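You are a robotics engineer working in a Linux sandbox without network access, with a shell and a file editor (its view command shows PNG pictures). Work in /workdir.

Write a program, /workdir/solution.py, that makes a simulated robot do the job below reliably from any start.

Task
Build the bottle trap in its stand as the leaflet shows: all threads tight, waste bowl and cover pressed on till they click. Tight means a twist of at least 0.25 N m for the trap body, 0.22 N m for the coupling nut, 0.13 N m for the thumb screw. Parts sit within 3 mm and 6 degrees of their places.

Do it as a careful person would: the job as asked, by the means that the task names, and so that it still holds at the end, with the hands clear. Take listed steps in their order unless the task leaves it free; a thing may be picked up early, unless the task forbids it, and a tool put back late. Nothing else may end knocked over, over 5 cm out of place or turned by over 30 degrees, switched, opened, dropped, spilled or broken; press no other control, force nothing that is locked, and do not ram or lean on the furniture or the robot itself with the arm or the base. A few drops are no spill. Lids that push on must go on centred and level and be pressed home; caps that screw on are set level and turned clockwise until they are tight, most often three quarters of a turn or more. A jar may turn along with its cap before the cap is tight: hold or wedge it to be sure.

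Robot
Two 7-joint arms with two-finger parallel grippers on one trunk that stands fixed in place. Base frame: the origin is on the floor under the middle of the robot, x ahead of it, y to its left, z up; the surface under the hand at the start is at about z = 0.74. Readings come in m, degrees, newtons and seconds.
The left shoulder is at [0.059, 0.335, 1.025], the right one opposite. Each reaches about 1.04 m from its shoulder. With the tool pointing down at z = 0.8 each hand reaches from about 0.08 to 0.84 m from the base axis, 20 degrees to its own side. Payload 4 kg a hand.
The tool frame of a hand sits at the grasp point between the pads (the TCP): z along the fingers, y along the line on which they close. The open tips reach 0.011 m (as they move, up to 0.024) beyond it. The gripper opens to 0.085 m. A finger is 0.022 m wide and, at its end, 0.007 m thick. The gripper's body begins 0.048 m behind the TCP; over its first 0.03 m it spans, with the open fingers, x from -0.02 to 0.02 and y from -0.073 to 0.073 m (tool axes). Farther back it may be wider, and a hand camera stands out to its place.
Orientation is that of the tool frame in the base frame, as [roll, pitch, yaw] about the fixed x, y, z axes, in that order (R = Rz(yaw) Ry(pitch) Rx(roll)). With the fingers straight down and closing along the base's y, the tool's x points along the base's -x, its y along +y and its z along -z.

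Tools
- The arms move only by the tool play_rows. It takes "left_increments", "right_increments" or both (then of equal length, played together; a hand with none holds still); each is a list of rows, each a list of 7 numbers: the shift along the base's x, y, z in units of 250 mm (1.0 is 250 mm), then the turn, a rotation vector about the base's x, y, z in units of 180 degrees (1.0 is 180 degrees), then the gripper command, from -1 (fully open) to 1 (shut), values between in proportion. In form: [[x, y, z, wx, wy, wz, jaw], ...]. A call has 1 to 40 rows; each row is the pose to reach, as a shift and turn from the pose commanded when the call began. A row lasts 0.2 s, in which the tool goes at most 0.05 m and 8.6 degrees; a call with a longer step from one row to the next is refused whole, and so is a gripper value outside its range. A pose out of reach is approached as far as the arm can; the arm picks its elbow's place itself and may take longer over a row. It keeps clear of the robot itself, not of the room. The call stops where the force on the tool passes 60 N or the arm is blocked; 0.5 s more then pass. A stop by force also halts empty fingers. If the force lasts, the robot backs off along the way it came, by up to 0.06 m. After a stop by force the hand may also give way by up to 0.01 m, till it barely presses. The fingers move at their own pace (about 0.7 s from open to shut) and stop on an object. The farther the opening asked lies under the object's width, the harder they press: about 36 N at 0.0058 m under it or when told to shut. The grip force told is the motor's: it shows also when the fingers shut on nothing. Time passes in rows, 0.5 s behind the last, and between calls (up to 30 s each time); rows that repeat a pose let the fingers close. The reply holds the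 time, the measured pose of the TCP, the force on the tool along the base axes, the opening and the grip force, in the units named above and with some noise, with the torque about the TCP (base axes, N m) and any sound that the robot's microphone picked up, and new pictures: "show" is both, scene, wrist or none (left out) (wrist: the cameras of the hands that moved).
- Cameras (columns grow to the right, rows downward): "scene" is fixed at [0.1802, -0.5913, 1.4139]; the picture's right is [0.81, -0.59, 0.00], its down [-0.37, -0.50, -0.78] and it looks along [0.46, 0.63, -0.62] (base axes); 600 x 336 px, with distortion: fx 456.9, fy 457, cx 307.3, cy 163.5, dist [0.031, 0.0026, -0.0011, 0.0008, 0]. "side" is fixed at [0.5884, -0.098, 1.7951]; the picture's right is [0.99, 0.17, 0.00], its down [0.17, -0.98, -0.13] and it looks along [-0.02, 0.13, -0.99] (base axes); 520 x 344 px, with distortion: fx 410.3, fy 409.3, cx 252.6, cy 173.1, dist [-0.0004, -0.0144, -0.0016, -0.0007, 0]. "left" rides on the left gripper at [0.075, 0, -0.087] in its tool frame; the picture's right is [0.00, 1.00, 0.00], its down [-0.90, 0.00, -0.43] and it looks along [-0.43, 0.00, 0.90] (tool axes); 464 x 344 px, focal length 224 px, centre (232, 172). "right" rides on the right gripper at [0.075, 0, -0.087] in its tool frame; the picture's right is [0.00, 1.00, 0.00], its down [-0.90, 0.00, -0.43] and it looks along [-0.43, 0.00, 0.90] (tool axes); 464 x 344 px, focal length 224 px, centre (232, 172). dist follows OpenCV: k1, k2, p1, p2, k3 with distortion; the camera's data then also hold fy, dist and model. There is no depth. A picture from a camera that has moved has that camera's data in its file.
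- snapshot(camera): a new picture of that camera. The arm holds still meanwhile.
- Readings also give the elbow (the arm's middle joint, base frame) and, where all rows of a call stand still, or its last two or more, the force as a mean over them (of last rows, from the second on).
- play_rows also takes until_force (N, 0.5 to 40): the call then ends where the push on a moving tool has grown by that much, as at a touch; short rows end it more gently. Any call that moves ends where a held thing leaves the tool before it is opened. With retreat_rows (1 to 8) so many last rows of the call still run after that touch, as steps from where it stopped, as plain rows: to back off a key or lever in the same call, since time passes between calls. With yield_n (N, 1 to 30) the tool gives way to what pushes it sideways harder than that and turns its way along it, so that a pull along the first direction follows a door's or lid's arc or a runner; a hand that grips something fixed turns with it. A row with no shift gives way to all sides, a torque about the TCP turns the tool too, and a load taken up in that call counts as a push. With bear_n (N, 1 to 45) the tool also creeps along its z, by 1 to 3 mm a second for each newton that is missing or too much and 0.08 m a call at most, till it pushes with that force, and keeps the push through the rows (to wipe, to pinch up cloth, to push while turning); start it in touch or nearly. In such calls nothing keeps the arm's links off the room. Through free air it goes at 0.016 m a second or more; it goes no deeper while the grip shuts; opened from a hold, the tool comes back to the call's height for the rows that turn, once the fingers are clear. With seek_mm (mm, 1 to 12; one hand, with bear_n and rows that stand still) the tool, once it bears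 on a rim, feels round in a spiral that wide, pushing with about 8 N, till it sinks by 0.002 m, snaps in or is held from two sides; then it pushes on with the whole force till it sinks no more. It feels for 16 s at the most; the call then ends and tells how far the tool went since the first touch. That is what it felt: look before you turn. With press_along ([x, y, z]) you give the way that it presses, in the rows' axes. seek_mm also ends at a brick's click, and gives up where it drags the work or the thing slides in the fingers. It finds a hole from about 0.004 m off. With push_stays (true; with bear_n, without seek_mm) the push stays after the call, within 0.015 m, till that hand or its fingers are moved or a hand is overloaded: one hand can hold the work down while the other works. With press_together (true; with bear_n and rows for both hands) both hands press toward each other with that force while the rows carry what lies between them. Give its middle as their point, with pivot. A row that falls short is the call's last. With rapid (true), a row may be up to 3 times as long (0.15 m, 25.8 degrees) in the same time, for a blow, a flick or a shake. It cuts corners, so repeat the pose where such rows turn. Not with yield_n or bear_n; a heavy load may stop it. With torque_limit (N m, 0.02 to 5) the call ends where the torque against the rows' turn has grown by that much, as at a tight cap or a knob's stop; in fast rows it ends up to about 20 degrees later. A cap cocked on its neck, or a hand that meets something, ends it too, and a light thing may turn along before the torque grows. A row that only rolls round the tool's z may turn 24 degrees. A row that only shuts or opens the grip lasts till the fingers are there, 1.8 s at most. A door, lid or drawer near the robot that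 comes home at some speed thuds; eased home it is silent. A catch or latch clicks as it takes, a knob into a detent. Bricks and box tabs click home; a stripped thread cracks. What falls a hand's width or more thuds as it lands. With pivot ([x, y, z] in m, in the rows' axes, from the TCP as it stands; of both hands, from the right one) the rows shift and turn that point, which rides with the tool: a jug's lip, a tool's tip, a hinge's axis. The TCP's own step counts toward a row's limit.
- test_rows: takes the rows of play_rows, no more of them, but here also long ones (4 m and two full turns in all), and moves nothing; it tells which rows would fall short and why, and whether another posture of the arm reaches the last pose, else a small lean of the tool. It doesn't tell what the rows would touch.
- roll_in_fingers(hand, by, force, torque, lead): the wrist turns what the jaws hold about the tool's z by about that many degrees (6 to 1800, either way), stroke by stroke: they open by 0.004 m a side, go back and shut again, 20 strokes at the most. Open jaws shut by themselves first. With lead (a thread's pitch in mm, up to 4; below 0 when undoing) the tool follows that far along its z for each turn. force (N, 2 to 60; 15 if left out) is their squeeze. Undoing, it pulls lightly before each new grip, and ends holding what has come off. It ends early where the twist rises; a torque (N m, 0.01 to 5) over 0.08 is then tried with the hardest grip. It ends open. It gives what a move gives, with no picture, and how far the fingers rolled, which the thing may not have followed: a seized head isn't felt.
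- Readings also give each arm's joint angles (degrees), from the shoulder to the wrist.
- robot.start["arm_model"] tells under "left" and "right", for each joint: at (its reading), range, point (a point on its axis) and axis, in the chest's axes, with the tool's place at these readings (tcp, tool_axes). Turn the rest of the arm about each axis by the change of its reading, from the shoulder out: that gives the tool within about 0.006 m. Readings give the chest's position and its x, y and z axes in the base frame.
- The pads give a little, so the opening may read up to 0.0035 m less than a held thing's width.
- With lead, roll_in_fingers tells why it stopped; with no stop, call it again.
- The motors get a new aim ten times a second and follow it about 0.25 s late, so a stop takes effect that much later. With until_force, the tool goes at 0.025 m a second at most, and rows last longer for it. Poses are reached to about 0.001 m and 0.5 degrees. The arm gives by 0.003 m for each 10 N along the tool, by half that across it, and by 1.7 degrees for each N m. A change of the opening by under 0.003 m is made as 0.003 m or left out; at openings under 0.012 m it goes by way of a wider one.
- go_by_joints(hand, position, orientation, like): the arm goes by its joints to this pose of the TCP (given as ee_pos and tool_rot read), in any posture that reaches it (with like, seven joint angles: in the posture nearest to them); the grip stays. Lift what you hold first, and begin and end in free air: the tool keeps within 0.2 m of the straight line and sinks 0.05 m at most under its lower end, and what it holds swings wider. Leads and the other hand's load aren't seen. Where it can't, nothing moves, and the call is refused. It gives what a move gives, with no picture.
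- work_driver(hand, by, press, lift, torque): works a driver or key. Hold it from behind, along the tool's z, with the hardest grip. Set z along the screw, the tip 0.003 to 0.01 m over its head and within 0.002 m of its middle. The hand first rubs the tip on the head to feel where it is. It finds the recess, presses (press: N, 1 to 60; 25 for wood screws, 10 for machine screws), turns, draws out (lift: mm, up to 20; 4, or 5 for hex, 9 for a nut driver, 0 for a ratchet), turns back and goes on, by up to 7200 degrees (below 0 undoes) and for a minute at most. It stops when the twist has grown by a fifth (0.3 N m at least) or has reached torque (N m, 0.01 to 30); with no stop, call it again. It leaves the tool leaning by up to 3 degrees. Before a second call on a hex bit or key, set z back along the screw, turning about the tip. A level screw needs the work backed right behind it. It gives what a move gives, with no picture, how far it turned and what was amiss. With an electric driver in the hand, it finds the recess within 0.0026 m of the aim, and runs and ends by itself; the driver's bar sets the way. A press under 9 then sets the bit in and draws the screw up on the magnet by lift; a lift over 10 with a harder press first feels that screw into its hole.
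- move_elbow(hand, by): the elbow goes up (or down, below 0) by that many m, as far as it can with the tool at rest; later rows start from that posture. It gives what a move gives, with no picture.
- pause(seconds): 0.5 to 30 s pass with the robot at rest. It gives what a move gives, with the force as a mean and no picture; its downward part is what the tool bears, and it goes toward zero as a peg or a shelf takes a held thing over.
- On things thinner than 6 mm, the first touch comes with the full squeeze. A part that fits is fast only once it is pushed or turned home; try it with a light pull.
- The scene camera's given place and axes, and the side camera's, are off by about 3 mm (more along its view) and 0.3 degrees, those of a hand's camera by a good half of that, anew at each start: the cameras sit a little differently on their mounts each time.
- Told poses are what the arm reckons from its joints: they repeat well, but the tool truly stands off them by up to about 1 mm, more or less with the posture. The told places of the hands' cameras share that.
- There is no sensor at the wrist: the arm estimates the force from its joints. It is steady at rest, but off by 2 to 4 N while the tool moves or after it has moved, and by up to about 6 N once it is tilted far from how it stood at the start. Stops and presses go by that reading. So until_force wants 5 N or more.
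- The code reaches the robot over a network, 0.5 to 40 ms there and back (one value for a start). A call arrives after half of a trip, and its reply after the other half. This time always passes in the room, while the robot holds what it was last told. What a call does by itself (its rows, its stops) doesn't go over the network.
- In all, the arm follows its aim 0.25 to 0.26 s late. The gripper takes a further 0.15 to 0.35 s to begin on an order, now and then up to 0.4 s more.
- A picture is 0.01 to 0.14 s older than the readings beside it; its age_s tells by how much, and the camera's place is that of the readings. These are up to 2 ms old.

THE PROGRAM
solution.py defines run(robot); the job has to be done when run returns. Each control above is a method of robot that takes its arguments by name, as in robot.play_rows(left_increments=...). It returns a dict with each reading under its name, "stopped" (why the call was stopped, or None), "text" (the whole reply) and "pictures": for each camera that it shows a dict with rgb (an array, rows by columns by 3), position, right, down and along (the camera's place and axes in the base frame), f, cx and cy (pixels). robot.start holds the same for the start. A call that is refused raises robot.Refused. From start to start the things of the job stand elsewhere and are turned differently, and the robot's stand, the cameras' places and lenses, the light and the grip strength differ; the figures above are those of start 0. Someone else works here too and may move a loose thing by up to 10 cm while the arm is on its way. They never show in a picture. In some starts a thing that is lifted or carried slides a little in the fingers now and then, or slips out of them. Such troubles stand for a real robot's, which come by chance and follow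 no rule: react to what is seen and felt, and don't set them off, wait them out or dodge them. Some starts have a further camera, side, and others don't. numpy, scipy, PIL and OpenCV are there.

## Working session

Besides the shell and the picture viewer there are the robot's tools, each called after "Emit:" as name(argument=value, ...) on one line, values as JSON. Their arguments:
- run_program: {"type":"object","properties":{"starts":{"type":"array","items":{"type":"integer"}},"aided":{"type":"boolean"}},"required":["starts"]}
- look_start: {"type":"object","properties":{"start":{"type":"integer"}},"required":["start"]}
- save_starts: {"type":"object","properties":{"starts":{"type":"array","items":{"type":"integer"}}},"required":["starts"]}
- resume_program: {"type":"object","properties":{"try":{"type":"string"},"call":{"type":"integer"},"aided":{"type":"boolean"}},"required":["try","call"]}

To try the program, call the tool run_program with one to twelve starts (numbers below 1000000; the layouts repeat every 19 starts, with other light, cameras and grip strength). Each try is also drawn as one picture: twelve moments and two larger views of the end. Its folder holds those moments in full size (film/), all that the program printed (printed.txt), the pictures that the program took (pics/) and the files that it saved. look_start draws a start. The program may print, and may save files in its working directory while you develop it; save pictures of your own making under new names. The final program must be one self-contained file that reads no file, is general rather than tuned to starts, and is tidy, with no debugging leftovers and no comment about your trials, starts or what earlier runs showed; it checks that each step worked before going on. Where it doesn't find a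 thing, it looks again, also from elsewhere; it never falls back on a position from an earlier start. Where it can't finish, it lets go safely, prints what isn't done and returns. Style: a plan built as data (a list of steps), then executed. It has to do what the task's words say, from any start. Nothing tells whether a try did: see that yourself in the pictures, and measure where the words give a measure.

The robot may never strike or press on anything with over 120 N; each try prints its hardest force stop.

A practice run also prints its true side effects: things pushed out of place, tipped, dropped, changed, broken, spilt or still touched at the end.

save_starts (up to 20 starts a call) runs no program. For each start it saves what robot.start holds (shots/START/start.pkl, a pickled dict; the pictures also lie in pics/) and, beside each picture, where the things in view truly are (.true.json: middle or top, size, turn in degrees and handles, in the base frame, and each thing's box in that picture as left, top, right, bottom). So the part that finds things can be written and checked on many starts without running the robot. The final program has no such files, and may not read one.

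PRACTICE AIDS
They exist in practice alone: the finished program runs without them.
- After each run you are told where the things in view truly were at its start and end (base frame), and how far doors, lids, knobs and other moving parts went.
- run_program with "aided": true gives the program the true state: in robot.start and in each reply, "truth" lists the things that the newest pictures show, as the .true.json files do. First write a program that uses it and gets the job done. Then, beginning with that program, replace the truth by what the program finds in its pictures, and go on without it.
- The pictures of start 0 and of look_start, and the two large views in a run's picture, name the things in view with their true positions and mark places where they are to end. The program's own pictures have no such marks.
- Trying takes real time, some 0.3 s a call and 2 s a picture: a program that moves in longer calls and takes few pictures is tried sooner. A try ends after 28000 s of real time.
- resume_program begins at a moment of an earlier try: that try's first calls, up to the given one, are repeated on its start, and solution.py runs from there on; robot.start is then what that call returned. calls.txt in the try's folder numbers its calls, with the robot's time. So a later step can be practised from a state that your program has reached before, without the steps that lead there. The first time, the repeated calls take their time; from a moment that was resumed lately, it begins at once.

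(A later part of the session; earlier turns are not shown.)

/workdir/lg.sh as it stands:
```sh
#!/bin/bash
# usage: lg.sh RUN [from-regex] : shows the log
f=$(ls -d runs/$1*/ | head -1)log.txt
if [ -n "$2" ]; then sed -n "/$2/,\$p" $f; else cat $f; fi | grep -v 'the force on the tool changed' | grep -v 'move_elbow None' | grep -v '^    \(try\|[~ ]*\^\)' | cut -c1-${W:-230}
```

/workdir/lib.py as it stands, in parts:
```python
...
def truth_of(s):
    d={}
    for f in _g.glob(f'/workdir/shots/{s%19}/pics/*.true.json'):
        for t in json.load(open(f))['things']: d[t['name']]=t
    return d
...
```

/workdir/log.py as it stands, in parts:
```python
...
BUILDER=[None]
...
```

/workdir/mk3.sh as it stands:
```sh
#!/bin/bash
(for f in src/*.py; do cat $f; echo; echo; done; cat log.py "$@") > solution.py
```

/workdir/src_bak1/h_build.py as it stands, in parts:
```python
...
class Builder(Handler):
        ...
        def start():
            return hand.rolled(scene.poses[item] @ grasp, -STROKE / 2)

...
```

```bash
cd /workdir; cat src/h_build.py; cat lib.py
```

```text
# ---------------------------------------------------------------- building

STIFFNESS = 1.5 / MM     # newtons of push for each metre that the aim lies below the hand
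STROKE = 270.0
OUTLET_HEADING = -78.0


class Builder(Handler):
    """The skills that the plan calls for."""

    # -- the tower in the stand

    def seat(self, item, spin=0.0, above=0.0):
        return self.scene.stand @ frame(turn(EZ, spin), EZ * (item.seat + above) * MM)

    def spin(self, pose):
        return heading(pose[:3, 0]) - heading(self.scene.stand[:3, 0])

    def rim(self, step):
        return self.scene.stand[2, 3] + step.rim * MM

    def nearest_hand(self):
        return min(self.hands, key=lambda hand: np.linalg.norm(hand.shoulder - self.scene.stand[:3, 3]))

    def find_tower(self, guide, view=None, others=()):
        """The stand's pose; with a picture, the tower is first moved to where that shows the guide."""
        scene = self.scene
        if view:
            score, stand = track(STAND, scene.stand, [view], [*scene.others(), *others], 8 * MM, (5, 5, 0.3, 0.05, 0.05, 3))
            if score < CONVINCING:
                raise TowerMoved("the stand is not where it was")
            if guide is STAND or np.greater(gap(stand, scene.stand), (2 * MM, 2)).any():
                scene.move_tower(stand)
            if guide is not STAND:
                pose, others = scene.poses[guide], [*scene.others(guide), *others]
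                found = view.clearest(guide.shape, pose, others, ground_grid((0, 0, 0), (4 * MM, 4 * MM), 0.5 * MM).reshape(-1, 3))
                found = fit(guide.shape, found, [view], (1, 1, 0.3, 0.05, 0.05, 0.05), others, 2)
                scene.move_tower(shift(*(found - pose)[:2, 3]) @ scene.stand)
        return scene.stand

    def refind_tower(self):
        spot = self.scene.stand[:3, 3]
        score, stand = find_slab(STAND, self.look_round(self.nearest_hand(), spot), ground_grid(spot, (0.25, 0.25), 4 * MM))
        if score < CONVINCING:
            raise TowerMoved("the stand is not to be seen")
        self.scene.move_tower(stand)

    def look_at_tower(self, hand, height):
        """Takes slanting pictures of the tower from three sides, between the open fingers."""
        self.park(self.other(hand))
        hand.opening, views = FULL_OPENING, []
        over = frame(DOWN, (*self.scene.stand[:2, 3], height + 35 * MM))
        for roll in np.array([120, 0, -120]) * np.copysign(1, hand.posture(hand.aim)[2]):
            self.travel(hand, hand.rolled(over, roll) @ shift(x=50 * MM))
            views.append(hand.look())
        return views

    def inspect(self, hand, item):
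        """Whether a picture shows the part in the tower as the scene has it."""
        scene, view = self.scene, hand.look()
        pose, others = scene.poses[item], scene.others(item)
        found = fit(item.shape, pose, [view], (2, 2, 3, 3, 3, 3), others)
        score = agreement(item, found, [view], others)[0]
        return score > 0.55 * scene.scores[item] and gap(found, pose)[0] < 2 * MM and angle_between(found[:3, 2], EZ) < 3

    def examine(self, hand, step):
        """Finds out whether the step's part is in its place, hangs on the tower or is not there at all."""
        item, scene = step.part, self.scene
        seat = self.seat(item, self.spin(self.last_seen[item]), item.proud)
        scene.poses[item] = shift(z=self.rim(step) - seat[2, 3]) @ seat
        views = self.look_at_tower(hand, self.rim(step) + item.height)
        del scene.poses[item]
        others, options = scene.others(), []
        radius, travel = item.shape.cloud[:, 1].max(), self.rim(step) - seat[2, 3]
        for tilt, side in [(0, 0), *itertools.product((5, 11, 19, 30), range(0, 360, 30))]:
            hinge = turn(EZ, side)
            pose = seat @ turned_about(np.eye(4), radius * hinge[:, 0], turn(hinge[:, 1], tilt))
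            moves = np.outer(np.arange(0, max(travel - radius * np.radians(tilt), 0) + 3 * MM, 2 * MM), EZ)
            scores = agreement(item, pose, views, others, moves)
            options.append((scores.max() + 0.05 * (tilt == 0), shift(*moves[scores.argmax()]) @ pose))
        poses = [fit(item.shape, pose, views, (1.5, 1.5, 2, 3, 3, 3), others)
                 for _, pose in sorted(options, key=lambda option: -option[0])[:3]]
        score, pose = max(((agreement(item, pose, views, others)[0], pose) for pose in poses), key=lambda find: find[0])
        if score < 0.5 * scene.scores[item]:
            return
        if pose[2, 3] + radius * np.radians(angle_between(pose[:3, 2], EZ)) < seat[2, 3] + 2.5 * MM:
            scene.built.append(item)
            pose = seat
        scene.poses[item] = pose

    # -- putting parts in

    def place(self, step):
        """Puts a part in its place in the tower."""
        item, scene = step.part, self.scene
        if item in scene.built:
            return
        if item not in scene.poses:
            self.search([item])
        if item.is_ring and scene.on_tower(scene.poses[item]):
            hand = self.level_ring(step)
        else:
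            hand, goal = self.fetch(step)
            (self.drop_over if item.wall else self.insert)(hand, goal, step)
        if item.is_ring or not self.inspect(hand, item):
            self.examine(hand, step)
        else:
            scene.built.append(item)
        if item not in scene.built:
            raise Trouble(f"the {item.name} does not sit right")

    def fetch(self, step):
        """Picks the step's part up; returns the hand and the part's place in the stand's frame."""
        item, scene = step.part, self.scene
        if not is_upright(item, scene.poses[item]):
            self.stand_up(item)
        if item.is_ring and scene.poses[item][2, 2] < 0:
            scene.poses[item] = scene.poses[item] @ frame(turn(EX, 180), EZ * item.height)
        spins = [OUTLET_HEADING] if item is BODY else np.arange(0, 360, item.period or 15)
        goals = [self.seat(item, spin, item.proud + step.early) for spin in spins]
        hand, grasp, goal = self.choose(item, goals, lift=self.rim(step) + 8 * MM - goals[0][2, 3])
        self.pick(item, hand, grasp)
        return hand, inverse(scene.stand) @ goal

    def insert(self, hand, goal, step):
        place = self.thread_in(hand, goal, self.rim(step), partial(self.find_tower, step.guide), 0 if step.early else 4 * MM)
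        self.let_go(hand, shift(z=-step.early * MM) @ place)

    def drop_over(self, hand, goal, step):
        """Lets a rubber ring go with the finger tips just above the rim."""
        item, rim = step.part, self.rim(step)
        place = self.line_up(hand, goal, rim, partial(self.find_tower, step.guide))
        self.check_held(hand, hand.look())
        tool = place @ inverse(hand.in_hand)
        tool = shift(z=rim + 0.5 * MM - apply(tool, hand_cloud(item.width * MM))[:, 2].min()) @ tool
        hand.settle(shift(z=(item.grip + 1.5) * MM) @ tool)
        hand.settle(tool)
        self.let_go(hand)

    def level_ring(self, step):
        """Takes a hanging ring by its outside, which it bears while it is round a rim, levels it and carries it down."""
        item, seat, pose = step.part, self.seat(step.part), self.scene.poses[step.part]
        outside = replace(item, width=np.ptp(item.shape.cloud[:, 0]) / MM, grip=-1)
        tilt, hinge = angle_between(pose[:3, 2], EZ), unit(np.cross(pose[:3, 2], EZ))
        top = apply(pose, item.shape.cloud)[:, 2].max() - item.height
        level = frame(turn(hinge, tilt) @ pose[:3, :3], (*seat[:2, 3], top + MM))
        options = [(hand, pinch_pose(outside, heading(hinge @ pose[:3, :3]) + side, pitch, 0), abs(pitch))
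                   for hand in self.hands for side in (90, -90) for pitch in range(-45, 46, 5)]
        hand, grasp, _ = min(options, key=lambda option: 0.1 * option[2] + sum(
            option[0].effort(place @ option[1]) for place in (pose, level)))
        self.park(self.other(hand))
        hand.opening = outside.width * MM + JAW_ROOM
        self.travel(hand, shift(z=self.rim(step) + 0.03 - pose[2, 3]) @ pose @ grasp)
        hand.feel(pose @ grasp, step=4 * MM)
        hand.settle(pose @ grasp)
        hand.set_opening(outside.width * MM - 5 * MM)
        hand.in_hand = inverse(grasp)
        hand.play([blend(pose, level, share) @ grasp for share in np.arange(1, 9) / 8])
        self.lower(hand, frame(level[:3, :3], seat[:3, 3] + 3 * MM * EZ), top, NUDGES, 7 * MM)
        self.withdraw(hand)
        return hand

    # -- pressing and screwing

    def reach_for(self, hand, item, roll):
        """Brings the open fingers round a part in the tower; returns the pose in which they are to close."""
        scene, grasp = self.scene, grasp_pose(item, 0, 0, item.grip * MM)
        hand.opening = item.width * MM + JAW_ROOM
        self.travel(hand, shift(z=item.height - item.grip * MM + 25 * MM) @ hand.rolled(scene.poses[item] @ grasp, roll))
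        self.find_tower(item, hand.look())
        tool = hand.rolled(scene.poses[item] @ grasp, roll)
        hand.settle(hand.leaned(shift(z=item.height - item.grip * MM + 5 * MM) @ tool))
        if hand.feel(tool) and hand.pose[2, 3] > tool[2, 3] + 2 * MM:
            raise Trouble(f"the fingers met something beside the {item.name}")
        return tool

    def press(self, step):
        """Pushes a part down, a little harder each time, until it clicks."""
        item, hand = step.part, self.nearest_hand()
        self.park(self.other(hand))
        tool = self.reach_for(hand, item, np.clip(hand.posture(hand.aim)[2], -90, 90))
        hand.settle(tool)
        hand.grip(item)
        light = hand.force[2]
        while not hand.clicked and hand.force[2] - light < step.push and hand.aim[2, 3] > tool[2, 3] - 0.035:
            hand.play([shift(z=-2.5 * MM) @ hand.aim] * 3)
        self.withdraw(hand)
        if not hand.clicked:
            raise Trouble(f"the {item.name} did not click")
        hand.clicked, self.scene.poses[item] = False, self.seat(item)

    def steady(self, hand):
        """Holds the waste bowl from the side."""
        scene = self.scene

        def hold(yaw):
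            rot = tool_rotation(yaw, 90)
            return frame(rot, apply(scene.poses[BOWL], EZ * 20 * MM) - 8 * MM * rot[:, 2])

        yaw = min(-hand.outward * np.arange(45, 100, 15), key=lambda yaw: hand.effort(hold(yaw)))
        self.park(self.other(hand))
        hand.opening = 0.075
        self.travel(hand, hold(yaw) @ shift(z=-0.08))
        self.find_tower(BOWL, hand.look())
        hand.settle(hold(yaw) @ shift(z=-0.04))
        hand.feel(hold(yaw), step=4 * MM)
        hand.grip(BOWL)

    def screw(self, step):
        """Turns a part clockwise, stroke by stroke, until it has twice borne well over the twist that it needs."""
        hand, proofs = self.nearest_hand(), 0
        holder = self.other(hand)
        (self.steady if step.steadied else self.park)(holder)
        self.reach_for(hand, step.part, -STROKE / 2)
        for _ in range(16):
            proofs += self.stroke(hand, step) > 1.3 * step.torque
            if proofs == 2:
                break
        self.withdraw(hand)
        if step.steadied:
            holder.set_opening(0.075)
            holder.move(holder.aim @ shift(z=-0.08))
        if proofs < 2 or self.degrees_left(step) > 180:
            raise Trouble(f"the {step.part.name} is not tight")

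    def degrees_left(self, step):
        return 360 * (self.scene.poses[step.part] - self.seat(step.part))[2, 3] / MM / step.lead

    def stroke(self, hand, step):
        """Turns back, grips, turns on and lets go; returns the twist that the part bore at the end."""
        item, scene, left = step.part, self.scene, self.degrees_left(step)
        length = min(STROKE, left + 90)
        start = hand.rolled(scene.poses[item] @ grasp_pose(item, 0, 0, item.grip * MM), -STROKE / 2)
        hand.roll(-STROKE / 2 - hand.posture(hand.aim)[2], 20)
        hand.settle(start)
        hand.grip(item)
        fast, slack, held = np.clip(left - 60, 0, length), hand.torque[2], None

        def bear(share):
            hand.play([shift(z=-share * step.push / STIFFNESS) @ hand.pose] * 2)

        bear(0.3)
        stopped = hand.roll(fast, 20, torque_limit=0.6)
        if fast < length and not stopped:
            bear(1)
            stopped = hand.roll(length - fast, 2.5, torque_limit=1.5 * step.torque)
        if stopped or length > left:
            bear(1)
            for _ in range(10):
                hand.play([hand.aim @ frame(turn(EZ, 1.5))] * 3)
                if hand.torque[2] - slack > 2.1 * step.torque:
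                    break
            held = hand.torque[2]
        turned = (heading(start[:3, 0]) - heading(hand.pose[:3, 0]) + 20) % 360 - 20
        scene.poses[item] = self.seat(item, self.spin(scene.poses[item]) - turned, max(0.0, left - turned) / 360 * step.lead)
        hand.play([hand.pose])
        hand.set_opening(item.width * MM + JAW_ROOM)
        return 0.0 if held is None else held - hand.torque[2]

    # -- troubles

    def clear_hands(self):
        """Puts down what the hands hold and takes them out of the way."""
        for hand in sorted(self.hands, key=lambda hand: hand.pose[2, 2]):
            hand.rest()
            hand.aim = hand.pose
            if hand.holds():
                self.put_away(hand)
            if hand.held:
                self.last_seen[hand.held], hand.held = hand.load, None
            self.withdraw(hand)
            self.park(hand)

    def recover(self, step, trouble):
        """Clears the hands and finds the tower, and a part that got lost over it, again."""
        self.clear_hands()
        if isinstance(trouble, TowerMoved):
            self.refind_tower()
        if step.part not in self.scene.poses and self.scene.on_tower(self.last_seen[step.part]):
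            self.examine(self.nearest_hand(), step)
import glob as _g
for _f in sorted(_g.glob('/workdir/src/*.py')): exec(compile(open(_f).read(),_f,'exec'))
import json,pickle,time
np.set_printoptions(suppress=True,precision=3,linewidth=220)
BYNAME={p.name:p for p in PARTS};BYNAME['trap stand']=STAND;BYNAME['trap parts board']=BOARD
def truth_of(s):
    d={}
    for f in _g.glob(f'/workdir/shots/{s%19}/pics/*.true.json'):
        for t in json.load(open(f))['things']: d[t['name']]=t
    return d
def true_pose(t):
    it=BYNAME[t['name']];c=np.array(t['centre'])
    if it is BOARD: return frame(turn(EZ,t['yaw']+90),[c[0],c[1],t['foot_top_z'][0]+0.016])
    if it is STAND: return frame(turn(EZ,t['yaw']+90),[c[0],c[1],t['foot_top_z'][0]])
    if t['tilt']>20: return None
    R=turn(EZ,t['yaw']+(90 if it is CUP else 0))
    if it is BODY: c=c-R[:,0]*0.02
    return frame(R,[c[0],c[1],t['foot_top_z'][0]])
def load005(s):
    D=pickle.load(open(f'/workdir/runs/005_start{s}/views.pkl','rb'))
    return D['truth'],[(v['side'],v['tag'],View(v['pic'],frame(v['R'],v['p']),v['w'],np.eye(4))) for v in D['views']]
def drawon(view,items,scale=2,crop=None,mask=False):
    im=np.clip(view.raw[:,:,::-1],0,255).astype(np.uint8)
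    if mask: im[~view.free]=im[~view.free]//2+np.array([60,0,0],np.uint8)
    im=cv2.resize(im,None,fx=scale,fy=scale,interpolation=cv2.INTER_CUBIC)
    for sh,P in items:
        uv=view.project(apply(P,view.outline(sh,P,pixels=5/scale)[0]))
        for q in (uv+0.5)*scale-0.5: cv2.circle(im,(int(round(q[0])),int(round(q[1]))),0 if scale<2.5 else 1,(255,0,255),-1)
    if crop is not None: im=im[int(crop[1]*scale):int(crop[3]*scale),int(crop[0]*scale):int(crop[2]*scale)]
    return im[::-1,::-1].copy()
def grid(ims,cols,out='/workdir/v/a.png'):
    h=max(i.shape[0] for i in ims);w=max(i.shape[1] for i in ims)
    ims=[cv2.copyMakeBorder(i,0,h-i.shape[0],0,w-i.shape[1],0) for i in ims]
    while len(ims)%cols: ims.append(np.zeros_like(ims[0]))
    cv2.imwrite(out,np.vstack([np.hstack(ims[i:i+cols]) for i in range(0,len(ims),cols)]))
def six(P): return np.r_[P[:3,3]*1000,rotation_vector(P[:3,:3])]
def loadv(path):
    D=pickle.load(open(_g.glob(f'/workdir/runs/{path}/views.pkl')[0],'rb'))
    return D['truth'],[(v['side'],v['tag'],View(v['pic'],frame(v['R'],v['p']),v['w'],np.eye(4))) for v in D['views']]
def loadrun(run):
    d=_g.glob(f'/workdir/runs/{run}*/')[0];V=pickle.load(open(d+'views.pkl','rb'))
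    fs=[f for f in sorted(_g.glob(d+'pics/*.png'),key=lambda f:int(f.split('/')[-1].split('_')[0])) if not f.split('/')[-1].startswith('000_')]
    assert len(fs)==len(V),(len(fs),len(V))
    for v,f in zip(V,fs): v['file']=f
    return V
def mkview(v):
    t=v['told'];pic=dict(rgb=cv2.imread(v['file'])[:,:,::-1],right=t[:3,0],down=t[:3,1],along=t[:3,2],position=t[:3,3],f=v['f'],cx=v['c'][0]+0.5,cy=v['c'][1]+0.5)
    return View(pic,v['tool'],v['w'],v['mount'],v['tint'])
def others_of(v,*wo): return [(BYNAME[n].shape,p) for n,p in v['poses'].items() if n not in [i.name for i in wo]]
def around(view,point,half=60):
    u=view.project(np.array(point));u=np.clip(u,half,view.size-half);return (u[0]-half,u[1]-half,u[0]+half,u[1]+half)
```

View /workdir/start0/pics/000_scene.png

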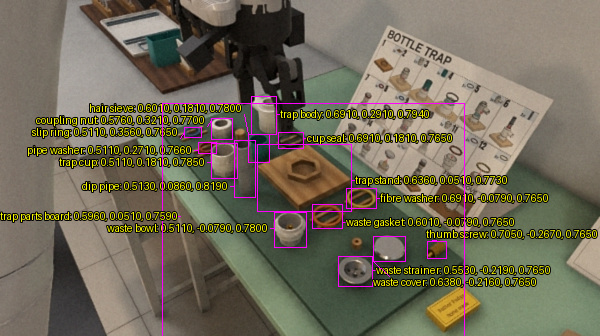

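```bash
cd /workdir; ./lg.sh 044_start0 '==== waste strainer' | head -60; ls runs | tail -8; ls runs/044_start0; python3 -c "
from lib import *
for s in (0,2,3):
    T=truth_of(s)
    for n in ('thumb screw','trap body'): print(s,T[n])
"
```

```text
 938 1195.7  place ==== waste strainer
 938 1195.7    choose: right pitch 9 posture [ 0.46 28.2  18.2 ] -> [ 0.71 86.22  3.79]
 942 1205.4    confirm: 0.76/0.85 [ 553.3 -219.6  756.2] yaw -0.0 tilt 0.1 TRUE [ 553. -219.] yaw 159.0 tilt 0 z [0.756, 0.775]
 945 1208.3    confirm: 0.79/0.85 [ 553.2 -219.8  756.2] yaw -0.0 tilt 0.2 TRUE [ 553. -219.] yaw 159.0 tilt 0 z [0.756, 0.775]
 961 1221.7    grip: r [ 553.3 -220.1  788.9] F[-0.4  2.4  0. ] T[-0.25 -0.06  0.01] w 59.6 g 36
 965 1227.2    check_held: in hand [-5.8 -0.  32.1] axis [ 11.94  -0.16 -56.04] | [589.7  22.2 994.5] yaw 29.6 tilt 3.1 TRUE [590.  23.] yaw -172.0 tilt 0 z [0.994, 1.013]
 965 1227.2    find_tower: stand 0.72 [637.4  49.9 756. ] yaw -0.6 tilt 0.0 | waste bowl [637.9  50.1 934. ] yaw -0.1 tilt 0.0 TRUE [638.  51.] yaw -69.0 tilt 0 z [0.934, 0.982]
 975 1237.1    feel: False r [ 636.7   49.5 1004. ] F[ 0.2 -0.1 -0.3] T[ 0.16  0.12 -0.02] w 59.6 g 35 goal [ 637.1   49.5 1004.3] foot 971.4
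 975 1237.1    let_go  part [637.5  50.  971.4] yaw 30.0 tilt 0.2
 979 1240.0    inspect: True 0.67 [637.5  50.1 967.2] yaw 30.0 tilt 1.1 vs [637.9  50.1 967.2] TRUE [637.  51.] yaw -171.0 tilt 0 z [0.967, 0.986]
 979 1240.0  place ==== thumb screw
 979 1240.0    stand_up thumb screw
 979 1240.0  recover #### NoGrip('no hand can get at the thumb screw')
 982 1246.5  place ==== thumb screw
 982 1246.5    stand_up thumb screw
 982 1246.5  recover #### NoGrip('no hand can get at the thumb screw')
 984 1248.6  place ==== thumb screw
 984 1248.6    stand_up thumb screw
 984 1248.6  recover #### NoGrip('no hand can get at the thumb screw')
 986 1250.8  place ==== thumb screw
 986 1250.8    stand_up thumb screw
 986 1250.8  recover #### NoGrip('no hand can get at the thumb screw')
 988 1253.0  place ==== thumb screw
 988 1253.0    stand_up thumb screw
 988 1253.0  recover #### NoGrip('no hand can get at the thumb screw')
 990 1255.1  place ==== thumb screw
 990 1255.1    stand_up thumb screw
 990 1255.1  recover #### NoGrip('no hand can get at the thumb screw')
 992 1257.2  place ==== thumb screw
 992 1257.2    stand_up thumb screw
 992 1257.2  recover #### NoGrip('no hand can get at the thumb screw')
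 994 1259.4  place ==== thumb screw
 994 1259.4    stand_up thumb screw
 996 1261.6  settle [0.5 0.8 0.3 0.5 0.2 0.8 0.5 0.6 0.7 0.6 0.3 0.3 0.4 0.4 0.3 0.3 0.9 0.2 0.7 0.5 0.5 0.2 0.4 0.3 0.2 0.8 0.2 0.5 0.7 0.3 0.5 0.8 0.2 0.4 0.9 0.1 0.1 0.2 0.3 0.7 0.3 0.6 0.7 0.7 0.8 0.7 0.4 0.7 0.3 0.2 0.3 0.3 0
 1.5 0.1 0.7 0.4 0.2 0.3 0.3 0.3 0.4 0.8]
040_start7
041_start7
042_start7
043_start7
044_start0
044_start1
044_start2
044_start3
calls.txt
film
film.png
log.txt
pics
printed.txt
solution.py
views.pkl
0 {'name': 'thumb screw', 'centre': [0.705, -0.267, 0.765], 'size': [0.018, 0.018, 0.043], 'yaw': -179.0, 'tilt': 90, 'foot_top_z': [0.756, 0.774], 'box': [0, 209, 11, 226]}
0 {'name': 'trap body', 'centre': [0.691, 0.291, 0.794], 'size': [0.1, 0.06, 0.076], 'yaw': 90.0, 'tilt': 0, 'foot_top_z': [0.756, 0.832], 'box': [248, 195, 304, 241]}
2 {'name': 'thumb screw', 'centre': [0.477, 0.039, 0.765], 'size': [0.018, 0.018, 0.043], 'yaw': 21.0, 'tilt': 90, 'foot_top_z': [0.756, 0.774], 'box': [65, 109, 89, 137]}
2 {'name': 'trap body', 'centre': [0.637, 0.352, 0.781], 'size': [0.1, 0.06, 0.076], 'yaw': -2.0, 'tilt': 90, 'foot_top_z': [0.741, 0.821], 'box': [251, 190, 300, 239]}
3 {'name': 'thumb screw', 'centre': [0.53, -0.153, 0.765], 'size': [0.018, 0.018, 0.043], 'yaw': -88.0, 'tilt': 90, 'foot_top_z': [0.756, 0.774], 'box': [49, 160, 74, 181]}
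3 {'name': 'trap body', 'centre': [0.679, 0.189, 0.781], 'size': [0.1, 0.06, 0.076], 'yaw': -93.0, 'tilt': 90, 'foot_top_z': [0.741, 0.821], 'box': [219, 218, 269, 264]}
```

```bash
cd /workdir; cat > xs.py <<'E'
PLAN=[]
_run2=run
def run(robot):
    _run2(robot)
    b=BUILDER[0];s=b.scene
    pickle.dump(dict(poses={i.name:p for i,p in s.poses.items()},scores={i.name:p for i,p in s.scores.items()},board=s.board,stand=s.stand,backdrop=np.float32(s.backdrop),start={k:v for k,v in robot.start.items() if k!='pictures'}),open('scene.pkl','wb'))
E
./mk3.sh xs.py
```

```text
(no output)
```

Emit:
run_program(starts=[0,1,2,3,4,5,6,7,8,9], aided=true)

```text
start 0: the program ran to its end; ended at 121 s after 50 calls; force stops 0; side effects: none; picture: runs/045_start0/film.png
truly, at the start (base frame, m): trap cup middle [0.511, 0.181, 0.785], turned -90.0 degrees; hair sieve middle [0.601, 0.181, 0.78], turned -90.0 degrees; cup seal middle [0.691, 0.181, 0.765], turned -90.0 degrees; dip pipe middle [0.513, 0.086, 0.819], turned -21.0 degrees; pipe washer middle [0.511, 0.271, 0.766], turned -90.0 degrees; slip ring middle [0.511, 0.356, 0.765], turned -90.0 degrees; waste gasket middle [0.601, -0.079, 0.765], turned -90.0 degrees; fibre washer middle [0.691, -0.079, 0.765], turned -90.0 degrees; waste strainer middle [0.553, -0.219, 0.765], turned 159.0 degrees; trap body middle [0.691, 0.291, 0.794], turned 90.0 degrees; coupling nut middle [0.576, 0.321, 0.77], turned 169.0 degrees; waste bowl middle [0.511, -0.079, 0.78], turned -90.0 degrees; thumb screw middle [0.705, -0.267, 0.765], turned -179.0 degrees; waste cover middle [0.638, -0.216, 0.765], turned 0.0 degrees; trap stand middle [0.636, 0.051, 0.773], turned -90.0 degrees; trap parts board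 middle [0.596, 0.051, 0.759], turned -90.0 degrees
truly, at the end (base frame, m): trap cup middle [0.511, 0.181, 0.785], turned -90.0 degrees; hair sieve middle [0.601, 0.181, 0.78], turned -90.0 degrees; cup seal middle [0.691, 0.181, 0.765], turned -90.0 degrees; dip pipe middle [0.513, 0.086, 0.819], turned -21.0 degrees; pipe washer middle [0.511, 0.271, 0.766], turned -90.0 degrees; slip ring middle [0.511, 0.356, 0.765], turned -90.0 degrees; waste gasket middle [0.601, -0.079, 0.765], turned -90.0 degrees; fibre washer middle [0.691, -0.079, 0.765], turned -90.0 degrees; waste strainer middle [0.553, -0.219, 0.765], turned 159.0 degrees; trap body middle [0.691, 0.291, 0.794], turned 90.0 degrees; coupling nut middle [0.576, 0.321, 0.77], turned 169.0 degrees; waste bowl middle [0.497, -0.13, 0.78], turned -91.0 degrees; thumb screw middle [0.705, -0.265, 0.765], turned 94.0 degrees; waste cover middle [0.638, -0.216, 0.765], turned 0.0 degrees; brown mailer left front ear middle [0.469, -0.511, 0.741], turned to -0.0 degrees (shut 90.0, open 0.0); brown mailer left inner wall middle [0.558, -0.433, 0.741], turned to 0.0 degrees (shut 90.0, open 0.0)
truly, parts that move: brown mailer left front ear turns from 90 (shut) to 0 (open) degrees: -0 at the start, -0 to -0 on the way, -0 at the end; brown mailer left inner wall turns from 90 (shut) to 0 (open) degrees: 0 at the start, 0 to 0 on the way, 0 at the end
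The bottle trap is built.

start 1: the program ran to its end; ended at 121 s after 49 calls; force stops 0; side effects: none; picture: runs/045_start1/film.png
truly, at the start (base frame, m): trap cup middle [0.459, -0.011, 0.785], turned -23.0 degrees; hair sieve middle [0.491, 0.117, 0.78], turned 179.0 degrees; cup seal middle [0.641, 0.131, 0.765], turned -90.0 degrees; dip pipe middle [0.547, 0.255, 0.819], turned 146.0 degrees; pipe washer middle [0.461, 0.221, 0.766], turned -90.0 degrees; slip ring middle [0.461, 0.306, 0.765], turned -90.0 degrees; waste gasket middle [0.551, -0.129, 0.765], turned -90.0 degrees; fibre washer middle [0.641, -0.129, 0.765], turned -90.0 degrees; waste strainer middle [0.487, -0.256, 0.765], turned -54.0 degrees; trap body middle [0.641, 0.241, 0.794], turned 90.0 degrees; coupling nut middle [0.641, 0.339, 0.77], turned 60.0 degrees; waste bowl middle [0.461, -0.129, 0.78], turned -90.0 degrees; thumb screw middle [0.662, -0.206, 0.765], turned 86.0 degrees; waste cover middle [0.632, -0.294, 0.765], turned -53.0 degrees; trap stand middle [0.586, 0.001, 0.773], turned -90.0 degrees; trap parts board middle [0.546, 0.001, 0.759], turned -90.0 degrees
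truly, at the end (base frame, m): trap cup middle [0.459, -0.011, 0.785], turned -23.0 degrees; hair sieve middle [0.491, 0.117, 0.78], turned 179.0 degrees; cup seal middle [0.641, 0.131, 0.765], turned -90.0 degrees; dip pipe middle [0.547, 0.255, 0.819], turned 146.0 degrees; pipe washer middle [0.461, 0.221, 0.766], turned -90.0 degrees; slip ring middle [0.461, 0.306, 0.765], turned -90.0 degrees; waste gasket middle [0.551, -0.129, 0.765], turned -90.0 degrees; fibre washer middle [0.641, -0.129, 0.765], turned -90.0 degrees; waste strainer middle [0.487, -0.256, 0.765], turned -54.0 degrees; trap body middle [0.641, 0.241, 0.794], turned 90.0 degrees; coupling nut middle [0.641, 0.339, 0.77], turned 60.0 degrees; waste bowl middle [0.461, -0.129, 0.78], turned -90.0 degrees; thumb screw middle [0.659, -0.206, 0.765], turned 169.0 degrees; waste cover middle [0.632, -0.294, 0.765], turned -53.0 degrees; brown mailer left front ear middle [0.42, -0.561, 0.741], turned to -0.0 degrees (shut 90.0, open 0.0); brown mailer left inner wall middle [0.509, -0.483, 0.741], turned to 0.0 degrees (shut 90.0, open 0.0)
truly, parts that move: brown mailer left inner wall turns from 90 (shut) to 0 (open) degrees: 0 at the start, 0 to 0 on the way, 0 at the end; brown mailer left front ear turns from 90 (shut) to 0 (open) degrees: -0 at the start, -0 to -0 on the way, -0 at the end
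The bottle trap is built.

start 2: the program ran to its end; ended at 124 s after 50 calls; force stops 0; side effects: none; picture: runs/045_start2/film.png
truly, at the start (base frame, m): trap cup middle [0.461, 0.181, 0.785], turned -90.0 degrees; hair sieve middle [0.551, 0.181, 0.78], turned -90.0 degrees; cup seal middle [0.641, 0.181, 0.765], turned -90.0 degrees; dip pipe middle [0.623, 0.267, 0.819], turned -53.0 degrees; pipe washer middle [0.461, 0.271, 0.766], turned -90.0 degrees; slip ring middle [0.461, 0.356, 0.765], turned -90.0 degrees; waste gasket middle [0.551, -0.079, 0.765], turned -90.0 degrees; fibre washer middle [0.641, -0.079, 0.765], turned -90.0 degrees; waste strainer middle [0.456, -0.228, 0.765], turned 28.0 degrees; trap body middle [0.637, 0.352, 0.781], turned -2.0 degrees; coupling nut middle [0.543, 0.391, 0.77], turned -122.0 degrees; waste bowl middle [0.461, -0.079, 0.78], turned -90.0 degrees; thumb screw middle [0.477, 0.039, 0.765], turned 21.0 degrees; waste cover middle [0.667, -0.196, 0.765], turned 148.0 degrees; trap stand middle [0.586, 0.051, 0.773], turned -90.0 degrees; trap parts board middle [0.546, 0.051, 0.759], turned -90.0 degrees
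truly, at the end (base frame, m): trap cup middle [0.461, 0.181, 0.785], turned -90.0 degrees; hair sieve middle [0.551, 0.181, 0.78], turned -90.0 degrees; cup seal middle [0.641, 0.181, 0.765], turned -90.0 degrees; dip pipe middle [0.623, 0.267, 0.819], turned -53.0 degrees; pipe washer middle [0.461, 0.271, 0.766], turned -90.0 degrees; slip ring middle [0.461, 0.356, 0.765], turned -90.0 degrees; waste gasket middle [0.551, -0.079, 0.765], turned -90.0 degrees; fibre washer middle [0.641, -0.079, 0.765], turned -90.0 degrees; waste strainer middle [0.456, -0.228, 0.765], turned 28.0 degrees; trap body middle [0.637, 0.352, 0.781], turned -2.0 degrees; coupling nut middle [0.543, 0.391, 0.77], turned -122.0 degrees; waste bowl middle [0.461, -0.079, 0.78], turned -90.0 degrees; thumb screw middle [0.476, 0.041, 0.765], turned 107.0 degrees; waste cover middle [0.667, -0.196, 0.765], turned 148.0 degrees; brown mailer left front ear middle [0.42, -0.511, 0.741], turned to -0.0 degrees (shut 90.0, open 0.0); brown mailer left inner wall middle [0.509, -0.433, 0.741], turned to 0.0 degrees (shut 90.0, open 0.0)
truly, parts that move: brown mailer left front ear turns from 90 (shut) to 0 (open) degrees: -0 at the start, -0 to -0 on the way, -0 at the end; brown mailer left inner wall turns from 90 (shut) to 0 (open) degrees: 0 at the start, 0 to 0 on the way, 0 at the end; brown mailer left wall top turns from 90 (shut) to 0 (open) degrees: 0 at the start, 0 to 0 on the way, 0 at the end
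The bottle trap is built.

start 3: the program ran to its end; ended at 121 s after 50 calls; force stops 0; side effects: none; picture: runs/045_start3/film.png
truly, at the start (base frame, m): trap cup middle [0.511, 0.081, 0.785], turned -90.0 degrees; hair sieve middle [0.586, 0.11, 0.78], turned -15.0 degrees; cup seal middle [0.691, 0.081, 0.765], turned -90.0 degrees; dip pipe middle [0.601, 0.171, 0.819], turned -90.0 degrees; pipe washer middle [0.511, 0.171, 0.766], turned -90.0 degrees; slip ring middle [0.511, 0.256, 0.765], turned -90.0 degrees; waste gasket middle [0.601, -0.179, 0.765], turned -90.0 degrees; fibre washer middle [0.691, -0.179, 0.765], turned -90.0 degrees; waste strainer middle [0.526, -0.265, 0.765], turned -136.0 degrees; trap body middle [0.679, 0.189, 0.781], turned -93.0 degrees; coupling nut middle [0.686, 0.299, 0.77], turned -109.0 degrees; waste bowl middle [0.685, -0.343, 0.78], turned 93.0 degrees; thumb screw middle [0.53, -0.153, 0.765], turned -88.0 degrees; waste cover middle [0.537, -0.365, 0.765], turned -23.0 degrees; trap stand middle [0.636, -0.049, 0.773], turned -90.0 degrees; trap parts board middle [0.596, -0.049, 0.759], turned -90.0 degrees
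truly, at the end (base frame, m): trap cup middle [0.511, 0.081, 0.785], turned -90.0 degrees; hair sieve middle [0.586, 0.11, 0.78], turned -15.0 degrees; cup seal middle [0.691, 0.081, 0.765], turned -90.0 degrees; dip pipe middle [0.601, 0.171, 0.819], turned -90.0 degrees; pipe washer middle [0.511, 0.171, 0.766], turned -90.0 degrees; slip ring middle [0.511, 0.256, 0.765], turned -90.0 degrees; waste gasket middle [0.601, -0.179, 0.765], turned -90.0 degrees; fibre washer middle [0.691, -0.179, 0.765], turned -90.0 degrees; waste strainer middle [0.526, -0.265, 0.765], turned -136.0 degrees; trap body middle [0.679, 0.189, 0.781], turned -93.0 degrees; coupling nut middle [0.686, 0.299, 0.77], turned -109.0 degrees; waste bowl middle [0.685, -0.343, 0.78], turned 93.0 degrees; thumb screw middle [0.532, -0.155, 0.765], turned -51.0 degrees; waste cover middle [0.537, -0.365, 0.765], turned -23.0 degrees; brown mailer left front ear middle [0.47, -0.611, 0.741], turned to -0.0 degrees (shut 90.0, open 0.0); brown mailer left inner wall middle [0.559, -0.533, 0.741], turned to 0.0 degrees (shut 90.0, open 0.0)
truly, parts that move: brown mailer left inner wall turns from 90 (shut) to 0 (open) degrees: 0 at the start, 0 to 0 on the way, 0 at the end; brown mailer left front ear turns from 90 (shut) to 0 (open) degrees: -0 at the start, -0 to -0 on the way, -0 at the end
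The bottle trap is built.

start 4: the program ran to its end; ended at 124 s after 50 calls; force stops 0; side effects: none; picture: runs/045_start4/film.png
truly, at the start (base frame, m): trap cup middle [0.511, 0.081, 0.785], turned -90.0 degrees; hair sieve middle [0.601, 0.081, 0.78], turned -90.0 degrees; cup seal middle [0.691, 0.081, 0.765], turned -90.0 degrees; dip pipe middle [0.601, 0.171, 0.819], turned -90.0 degrees; pipe washer middle [0.511, 0.171, 0.766], turned -90.0 degrees; slip ring middle [0.511, 0.256, 0.765], turned -90.0 degrees; waste gasket middle [0.601, -0.179, 0.765], turned -90.0 degrees; fibre washer middle [0.691, -0.179, 0.765], turned -90.0 degrees; waste strainer middle [0.68, -0.364, 0.765], turned 157.0 degrees; trap body middle [0.693, 0.241, 0.781], turned 77.0 degrees; coupling nut middle [0.595, 0.3, 0.77], turned -111.0 degrees; waste bowl middle [0.704, -0.263, 0.78], turned -169.0 degrees; thumb screw middle [0.64, -0.25, 0.765], turned 5.0 degrees; waste cover middle [0.51, -0.073, 0.765], turned 152.0 degrees; trap stand middle [0.636, -0.049, 0.773], turned -90.0 degrees; trap parts board middle [0.596, -0.049, 0.759], turned -90.0 degrees
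truly, at the end (base frame, m): trap cup middle [0.511, 0.081, 0.785], turned -90.0 degrees; hair sieve middle [0.601, 0.081, 0.78], turned -90.0 degrees; cup seal middle [0.691, 0.081, 0.765], turned -90.0 degrees; dip pipe middle [0.601, 0.171, 0.819], turned -90.0 degrees; pipe washer middle [0.511, 0.171, 0.766], turned -90.0 degrees; slip ring middle [0.511, 0.256, 0.765], turned -90.0 degrees; waste gasket middle [0.601, -0.179, 0.765], turned -90.0 degrees; fibre washer middle [0.691, -0.179, 0.765], turned -90.0 degrees; waste strainer middle [0.68, -0.364, 0.765], turned 157.0 degrees; trap body middle [0.693, 0.241, 0.781], turned 77.0 degrees; coupling nut middle [0.595, 0.3, 0.77], turned -111.0 degrees; waste bowl middle [0.704, -0.263, 0.78], turned -169.0 degrees; thumb screw middle [0.643, -0.248, 0.765], turned 38.0 degrees; waste cover middle [0.51, -0.073, 0.765], turned 152.0 degrees; brown mailer left front ear middle [0.47, -0.611, 0.741], turned to -0.0 degrees (shut 90.0, open 0.0); brown mailer left inner wall middle [0.559, -0.533, 0.741], turned to 0.0 degrees (shut 90.0, open 0.0)
truly, parts that move: brown mailer left inner wall turns from 90 (shut) to 0 (open) degrees: 0 at the start, 0 to 0 on the way, 0 at the end; brown mailer left front ear turns from 90 (shut) to 0 (open) degrees: -0 at the start, -0 to -0 on the way, -0 at the end
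The bottle trap is built.

start 5: the program ran to its end; ended at 120 s after 50 calls; force stops 0; side effects: none; picture: runs/045_start5/film.png
truly, at the start (base frame, m): trap cup middle [0.51, -0.166, 0.785], turned 88.0 degrees; hair sieve middle [0.71, 0.284, 0.78], turned -87.0 degrees; cup seal middle [0.691, 0.081, 0.765], turned -90.0 degrees; dip pipe middle [0.625, 0.203, 0.819], turned -100.0 degrees; pipe washer middle [0.511, 0.171, 0.766], turned -90.0 degrees; slip ring middle [0.511, 0.256, 0.765], turned -90.0 degrees; waste gasket middle [0.601, -0.179, 0.765], turned -90.0 degrees; fibre washer middle [0.691, -0.179, 0.765], turned -90.0 degrees; waste strainer middle [0.511, -0.269, 0.765], turned -90.0 degrees; trap body middle [0.748, 0.163, 0.775], turned -180.0 degrees; coupling nut middle [0.523, 0.08, 0.77], turned 165.0 degrees; waste bowl middle [0.507, -0.086, 0.78], turned -82.0 degrees; thumb screw middle [0.561, -0.326, 0.765], turned -47.0 degrees; waste cover middle [0.688, -0.307, 0.765], turned -170.0 degrees; fudge box middle [0.646, -0.462, 0.749], turned -3.0 degrees; trap parts board middle [0.596, -0.049, 0.759], turned -90.0 degrees
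truly, at the end (base frame, m): trap cup middle [0.51, -0.166, 0.785], turned 88.0 degrees; hair sieve middle [0.71, 0.284, 0.78], turned -87.0 degrees; cup seal middle [0.691, 0.081, 0.765], turned -90.0 degrees; dip pipe middle [0.625, 0.203, 0.819], turned -100.0 degrees; pipe washer middle [0.511, 0.171, 0.766], turned -90.0 degrees; slip ring middle [0.511, 0.256, 0.765], turned -90.0 degrees; waste gasket middle [0.601, -0.179, 0.765], turned -90.0 degrees; fibre washer middle [0.691, -0.179, 0.765], turned -90.0 degrees; waste strainer middle [0.511, -0.269, 0.765], turned -90.0 degrees; trap body middle [0.748, 0.163, 0.775], turned -180.0 degrees; coupling nut middle [0.523, 0.08, 0.77], turned 165.0 degrees; waste bowl middle [0.507, -0.086, 0.78], turned -82.0 degrees; thumb screw middle [0.561, -0.326, 0.765], turned -47.0 degrees; waste cover middle [0.688, -0.307, 0.765], turned -170.0 degrees; brown mailer left front ear middle [0.47, -0.611, 0.741], turned to -0.0 degrees (shut 90.0, open 0.0); brown mailer left inner wall middle [0.559, -0.533, 0.741], turned to 0.0 degrees (shut 90.0, open 0.0)
truly, parts that move: brown mailer left inner wall turns from 90 (shut) to 0 (open) degrees: 0 at the start, 0 to 0 on the way, 0 at the end; brown mailer left front ear turns from 90 (shut) to 0 (open) degrees: -0 at the start, -0 to -0 on the way, -0 at the end
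The bottle trap is built.

start 6: the program ran to its end; ended at 131 s after 52 calls; force stops 0; side effects: none; picture: runs/045_start6/film.png
truly, at the start (base frame, m): trap cup middle [0.47, 0.108, 0.785], turned -178.0 degrees; hair sieve middle [0.485, 0.178, 0.78], turned -89.0 degrees; cup seal middle [0.641, 0.181, 0.765], turned -90.0 degrees; dip pipe middle [0.551, 0.271, 0.819], turned -90.0 degrees; pipe washer middle [0.461, 0.271, 0.766], turned -90.0 degrees; slip ring middle [0.461, 0.356, 0.765], turned -90.0 degrees; waste gasket middle [0.551, -0.079, 0.765], turned -90.0 degrees; fibre washer middle [0.641, -0.079, 0.765], turned -90.0 degrees; waste strainer middle [0.453, -0.262, 0.765], turned 142.0 degrees; trap body middle [0.678, 0.332, 0.78], turned -40.0 degrees; coupling nut middle [0.545, 0.341, 0.77], turned -105.0 degrees; waste bowl middle [0.461, -0.079, 0.78], turned -90.0 degrees; thumb screw middle [0.483, -0.021, 0.765], turned 23.0 degrees; waste cover middle [0.652, -0.206, 0.765], turned -124.0 degrees; trap stand middle [0.586, 0.051, 0.773], turned -90.0 degrees; trap parts board middle [0.546, 0.051, 0.759], turned -90.0 degrees
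truly, at the end (base frame, m): trap cup middle [0.47, 0.108, 0.785], turned -178.0 degrees; hair sieve middle [0.485, 0.178, 0.78], turned -89.0 degrees; cup seal middle [0.641, 0.181, 0.765], turned -90.0 degrees; dip pipe middle [0.551, 0.271, 0.819], turned -90.0 degrees; pipe washer middle [0.461, 0.271, 0.766], turned -90.0 degrees; slip ring middle [0.461, 0.356, 0.765], turned -90.0 degrees; waste gasket middle [0.551, -0.079, 0.765], turned -90.0 degrees; fibre washer middle [0.641, -0.079, 0.765], turned -90.0 degrees; waste strainer middle [0.453, -0.262, 0.765], turned 142.0 degrees; trap body middle [0.678, 0.332, 0.78], turned -40.0 degrees; coupling nut middle [0.545, 0.341, 0.77], turned -105.0 degrees; waste bowl middle [0.461, -0.079, 0.78], turned -90.0 degrees; thumb screw middle [0.485, -0.02, 0.765], turned 32.0 degrees; waste cover middle [0.652, -0.206, 0.765], turned -124.0 degrees; brown mailer left front ear middle [0.42, -0.511, 0.741], turned to -0.0 degrees (shut 90.0, open 0.0); brown mailer left inner wall middle [0.509, -0.433, 0.741], turned to 0.0 degrees (shut 90.0, open 0.0)
truly, parts that move: brown mailer left front ear turns from 90 (shut) to 0 (open) degrees: -0 at the start, -0 to -0 on the way, -0 at the end; brown mailer left inner wall turns from 90 (shut) to 0 (open) degrees: 0 at the start, 0 to 0 on the way, 0 at the end; brown mailer left wall top turns from 90 (shut) to 0 (open) degrees: 0 at the start, 0 to 0 on the way, 0 at the end
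The bottle trap is built.

start 7: the program ran to its end; ended at 121 s after 48 calls; force stops 0; side effects: none; picture: runs/045_start7/film.png
truly, at the start (base frame, m): trap cup middle [0.461, 0.131, 0.785], turned -90.0 degrees; hair sieve middle [0.46, 0.032, 0.78], turned -22.0 degrees; cup seal middle [0.641, 0.131, 0.765], turned -90.0 degrees; dip pipe middle [0.551, 0.221, 0.819], turned -90.0 degrees; pipe washer middle [0.461, 0.221, 0.766], turned -90.0 degrees; slip ring middle [0.461, 0.306, 0.765], turned -90.0 degrees; waste gasket middle [0.551, -0.129, 0.765], turned -90.0 degrees; fibre washer middle [0.641, -0.129, 0.765], turned -90.0 degrees; waste strainer middle [0.478, -0.285, 0.765], turned -161.0 degrees; trap body middle [0.641, 0.241, 0.794], turned 90.0 degrees; coupling nut middle [0.544, 0.335, 0.77], turned 14.0 degrees; waste bowl middle [0.461, -0.129, 0.78], turned -90.0 degrees; thumb screw middle [0.492, -0.203, 0.765], turned -143.0 degrees; waste cover middle [0.59, -0.21, 0.765], turned 71.0 degrees; trap stand middle [0.586, 0.001, 0.773], turned -90.0 degrees; trap parts board middle [0.546, 0.001, 0.759], turned -90.0 degrees
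truly, at the end (base frame, m): trap cup middle [0.461, 0.131, 0.785], turned -90.0 degrees; hair sieve middle [0.46, 0.032, 0.78], turned -22.0 degrees; cup seal middle [0.641, 0.131, 0.765], turned -90.0 degrees; dip pipe middle [0.551, 0.221, 0.819], turned -90.0 degrees; pipe washer middle [0.461, 0.221, 0.766], turned -90.0 degrees; slip ring middle [0.461, 0.306, 0.765], turned -90.0 degrees; waste gasket middle [0.551, -0.129, 0.765], turned -90.0 degrees; fibre washer middle [0.641, -0.129, 0.765], turned -90.0 degrees; waste strainer middle [0.478, -0.285, 0.765], turned -161.0 degrees; trap body middle [0.641, 0.241, 0.794], turned 90.0 degrees; coupling nut middle [0.544, 0.335, 0.77], turned 14.0 degrees; waste bowl middle [0.461, -0.129, 0.78], turned -90.0 degrees; thumb screw middle [0.494, -0.205, 0.765], turned -54.0 degrees; waste cover middle [0.59, -0.21, 0.765], turned 71.0 degrees; brown mailer left front ear middle [0.42, -0.561, 0.741], turned to -0.0 degrees (shut 90.0, open 0.0); brown mailer left inner wall middle [0.509, -0.483, 0.741], turned to 0.0 degrees (shut 90.0, open 0.0)
truly, parts that move: brown mailer left inner wall turns from 90 (shut) to 0 (open) degrees: 0 at the start, 0 to 0 on the way, 0 at the end; brown mailer left front ear turns from 90 (shut) to 0 (open) degrees: -0 at the start, -0 to -0 on the way, -0 at the end
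The bottle trap is built.

start 8: the program ran to its end; ended at 120 s after 51 calls; force stops 0; side effects: none; picture: runs/045_start8/film.png
truly, at the start (base frame, m): trap cup middle [0.557, -0.099, 0.785], turned -154.0 degrees; hair sieve middle [0.666, 0.048, 0.78], turned 123.0 degrees; cup seal middle [0.741, 0.031, 0.765], turned -90.0 degrees; dip pipe middle [0.621, 0.14, 0.819], turned -90.0 degrees; pipe washer middle [0.561, 0.121, 0.766], turned -90.0 degrees; slip ring middle [0.561, 0.206, 0.765], turned -90.0 degrees; waste gasket middle [0.651, -0.229, 0.765], turned -90.0 degrees; fibre washer middle [0.741, -0.229, 0.765], turned -90.0 degrees; waste strainer middle [0.599, -0.383, 0.765], turned -127.0 degrees; trap body middle [0.734, 0.189, 0.781], turned -107.0 degrees; coupling nut middle [0.651, 0.206, 0.77], turned -90.0 degrees; waste bowl middle [0.561, -0.229, 0.78], turned -90.0 degrees; thumb screw middle [0.704, -0.317, 0.765], turned 70.0 degrees; waste cover middle [0.778, -0.372, 0.765], turned -140.0 degrees; trap parts board middle [0.646, -0.099, 0.759], turned -90.0 degrees; trap stand middle [0.686, -0.099, 0.773], turned -90.0 degrees
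truly, at the end (base frame, m): trap cup middle [0.557, -0.099, 0.785], turned -154.0 degrees; hair sieve middle [0.666, 0.048, 0.78], turned 123.0 degrees; cup seal middle [0.741, 0.031, 0.765], turned -90.0 degrees; dip pipe middle [0.621, 0.14, 0.819], turned -90.0 degrees; pipe washer middle [0.561, 0.121, 0.766], turned -90.0 degrees; slip ring middle [0.561, 0.206, 0.765], turned -90.0 degrees; waste gasket middle [0.651, -0.229, 0.765], turned -90.0 degrees; fibre washer middle [0.741, -0.229, 0.765], turned -90.0 degrees; waste strainer middle [0.599, -0.383, 0.765], turned -127.0 degrees; trap body middle [0.734, 0.189, 0.781], turned -107.0 degrees; coupling nut middle [0.651, 0.206, 0.77], turned -90.0 degrees; waste bowl middle [0.561, -0.229, 0.78], turned -90.0 degrees; thumb screw middle [0.707, -0.317, 0.765], turned 10.0 degrees; waste cover middle [0.778, -0.372, 0.765], turned -140.0 degrees; brown mailer left front ear middle [0.52, -0.661, 0.741], turned to -0.0 degrees (shut 90.0, open 0.0); cup divider middle [0.693, 0.534, 0.806], turned -90.0 degrees
truly, parts that move: brown mailer left front ear turns from 90 (shut) to 0 (open) degrees: -0 at the start, -0 to -0 on the way, -0 at the end
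The bottle trap is built.

start 9: the program ran to its end; ended at 117 s after 46 calls; force stops 0; side effects: none; picture: runs/045_start9/film.png
truly, at the start (base frame, m): trap cup middle [0.461, 0.131, 0.785], turned -90.0 degrees; hair sieve middle [0.454, 0.034, 0.78], turned -23.0 degrees; cup seal middle [0.641, 0.131, 0.765], turned -90.0 degrees; dip pipe middle [0.63, 0.334, 0.819], turned 134.0 degrees; pipe washer middle [0.461, 0.221, 0.766], turned -90.0 degrees; slip ring middle [0.461, 0.306, 0.765], turned -90.0 degrees; waste gasket middle [0.551, -0.129, 0.765], turned -90.0 degrees; fibre washer middle [0.641, -0.129, 0.765], turned -90.0 degrees; waste strainer middle [0.477, -0.217, 0.765], turned 134.0 degrees; trap body middle [0.641, 0.241, 0.794], turned 90.0 degrees; coupling nut middle [0.551, 0.306, 0.77], turned -90.0 degrees; waste bowl middle [0.459, -0.087, 0.78], turned -21.0 degrees; thumb screw middle [0.586, -0.302, 0.765], turned -118.0 degrees; waste cover middle [0.652, -0.279, 0.765], turned 11.0 degrees; trap stand middle [0.586, 0.001, 0.773], turned -90.0 degrees; trap parts board middle [0.546, 0.001, 0.759], turned -90.0 degrees
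truly, at the end (base frame, m): trap cup middle [0.461, 0.131, 0.785], turned -90.0 degrees; hair sieve middle [0.454, 0.034, 0.78], turned -23.0 degrees; cup seal middle [0.641, 0.131, 0.765], turned -90.0 degrees; dip pipe middle [0.63, 0.334, 0.819], turned 134.0 degrees; pipe washer middle [0.461, 0.221, 0.766], turned -90.0 degrees; slip ring middle [0.461, 0.306, 0.765], turned -90.0 degrees; waste gasket middle [0.551, -0.129, 0.765], turned -90.0 degrees; fibre washer middle [0.641, -0.129, 0.765], turned -90.0 degrees; waste strainer middle [0.477, -0.217, 0.765], turned 134.0 degrees; trap body middle [0.641, 0.241, 0.794], turned 90.0 degrees; coupling nut middle [0.551, 0.306, 0.77], turned -90.0 degrees; waste bowl middle [0.459, -0.087, 0.78], turned -21.0 degrees; thumb screw middle [0.583, -0.301, 0.765], turned 155.0 degrees; waste cover middle [0.652, -0.279, 0.765], turned 11.0 degrees; brown mailer left front ear middle [0.419, -0.561, 0.741], turned to -0.0 degrees (shut 90.0, open 0.0); brown mailer left inner wall middle [0.508, -0.483, 0.741], turned to 0.0 degrees (shut 90.0, open 0.0)
truly, parts that move: brown mailer left inner wall turns from 90 (shut) to 0 (open) degrees: 0 at the start, 0 to 0 on the way, 0 at the end; brown mailer left front ear turns from 90 (shut) to 0 (open) degrees: -0 at the start, -0 to -0 on the way, -0 at the end
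The bottle trap is built.
```

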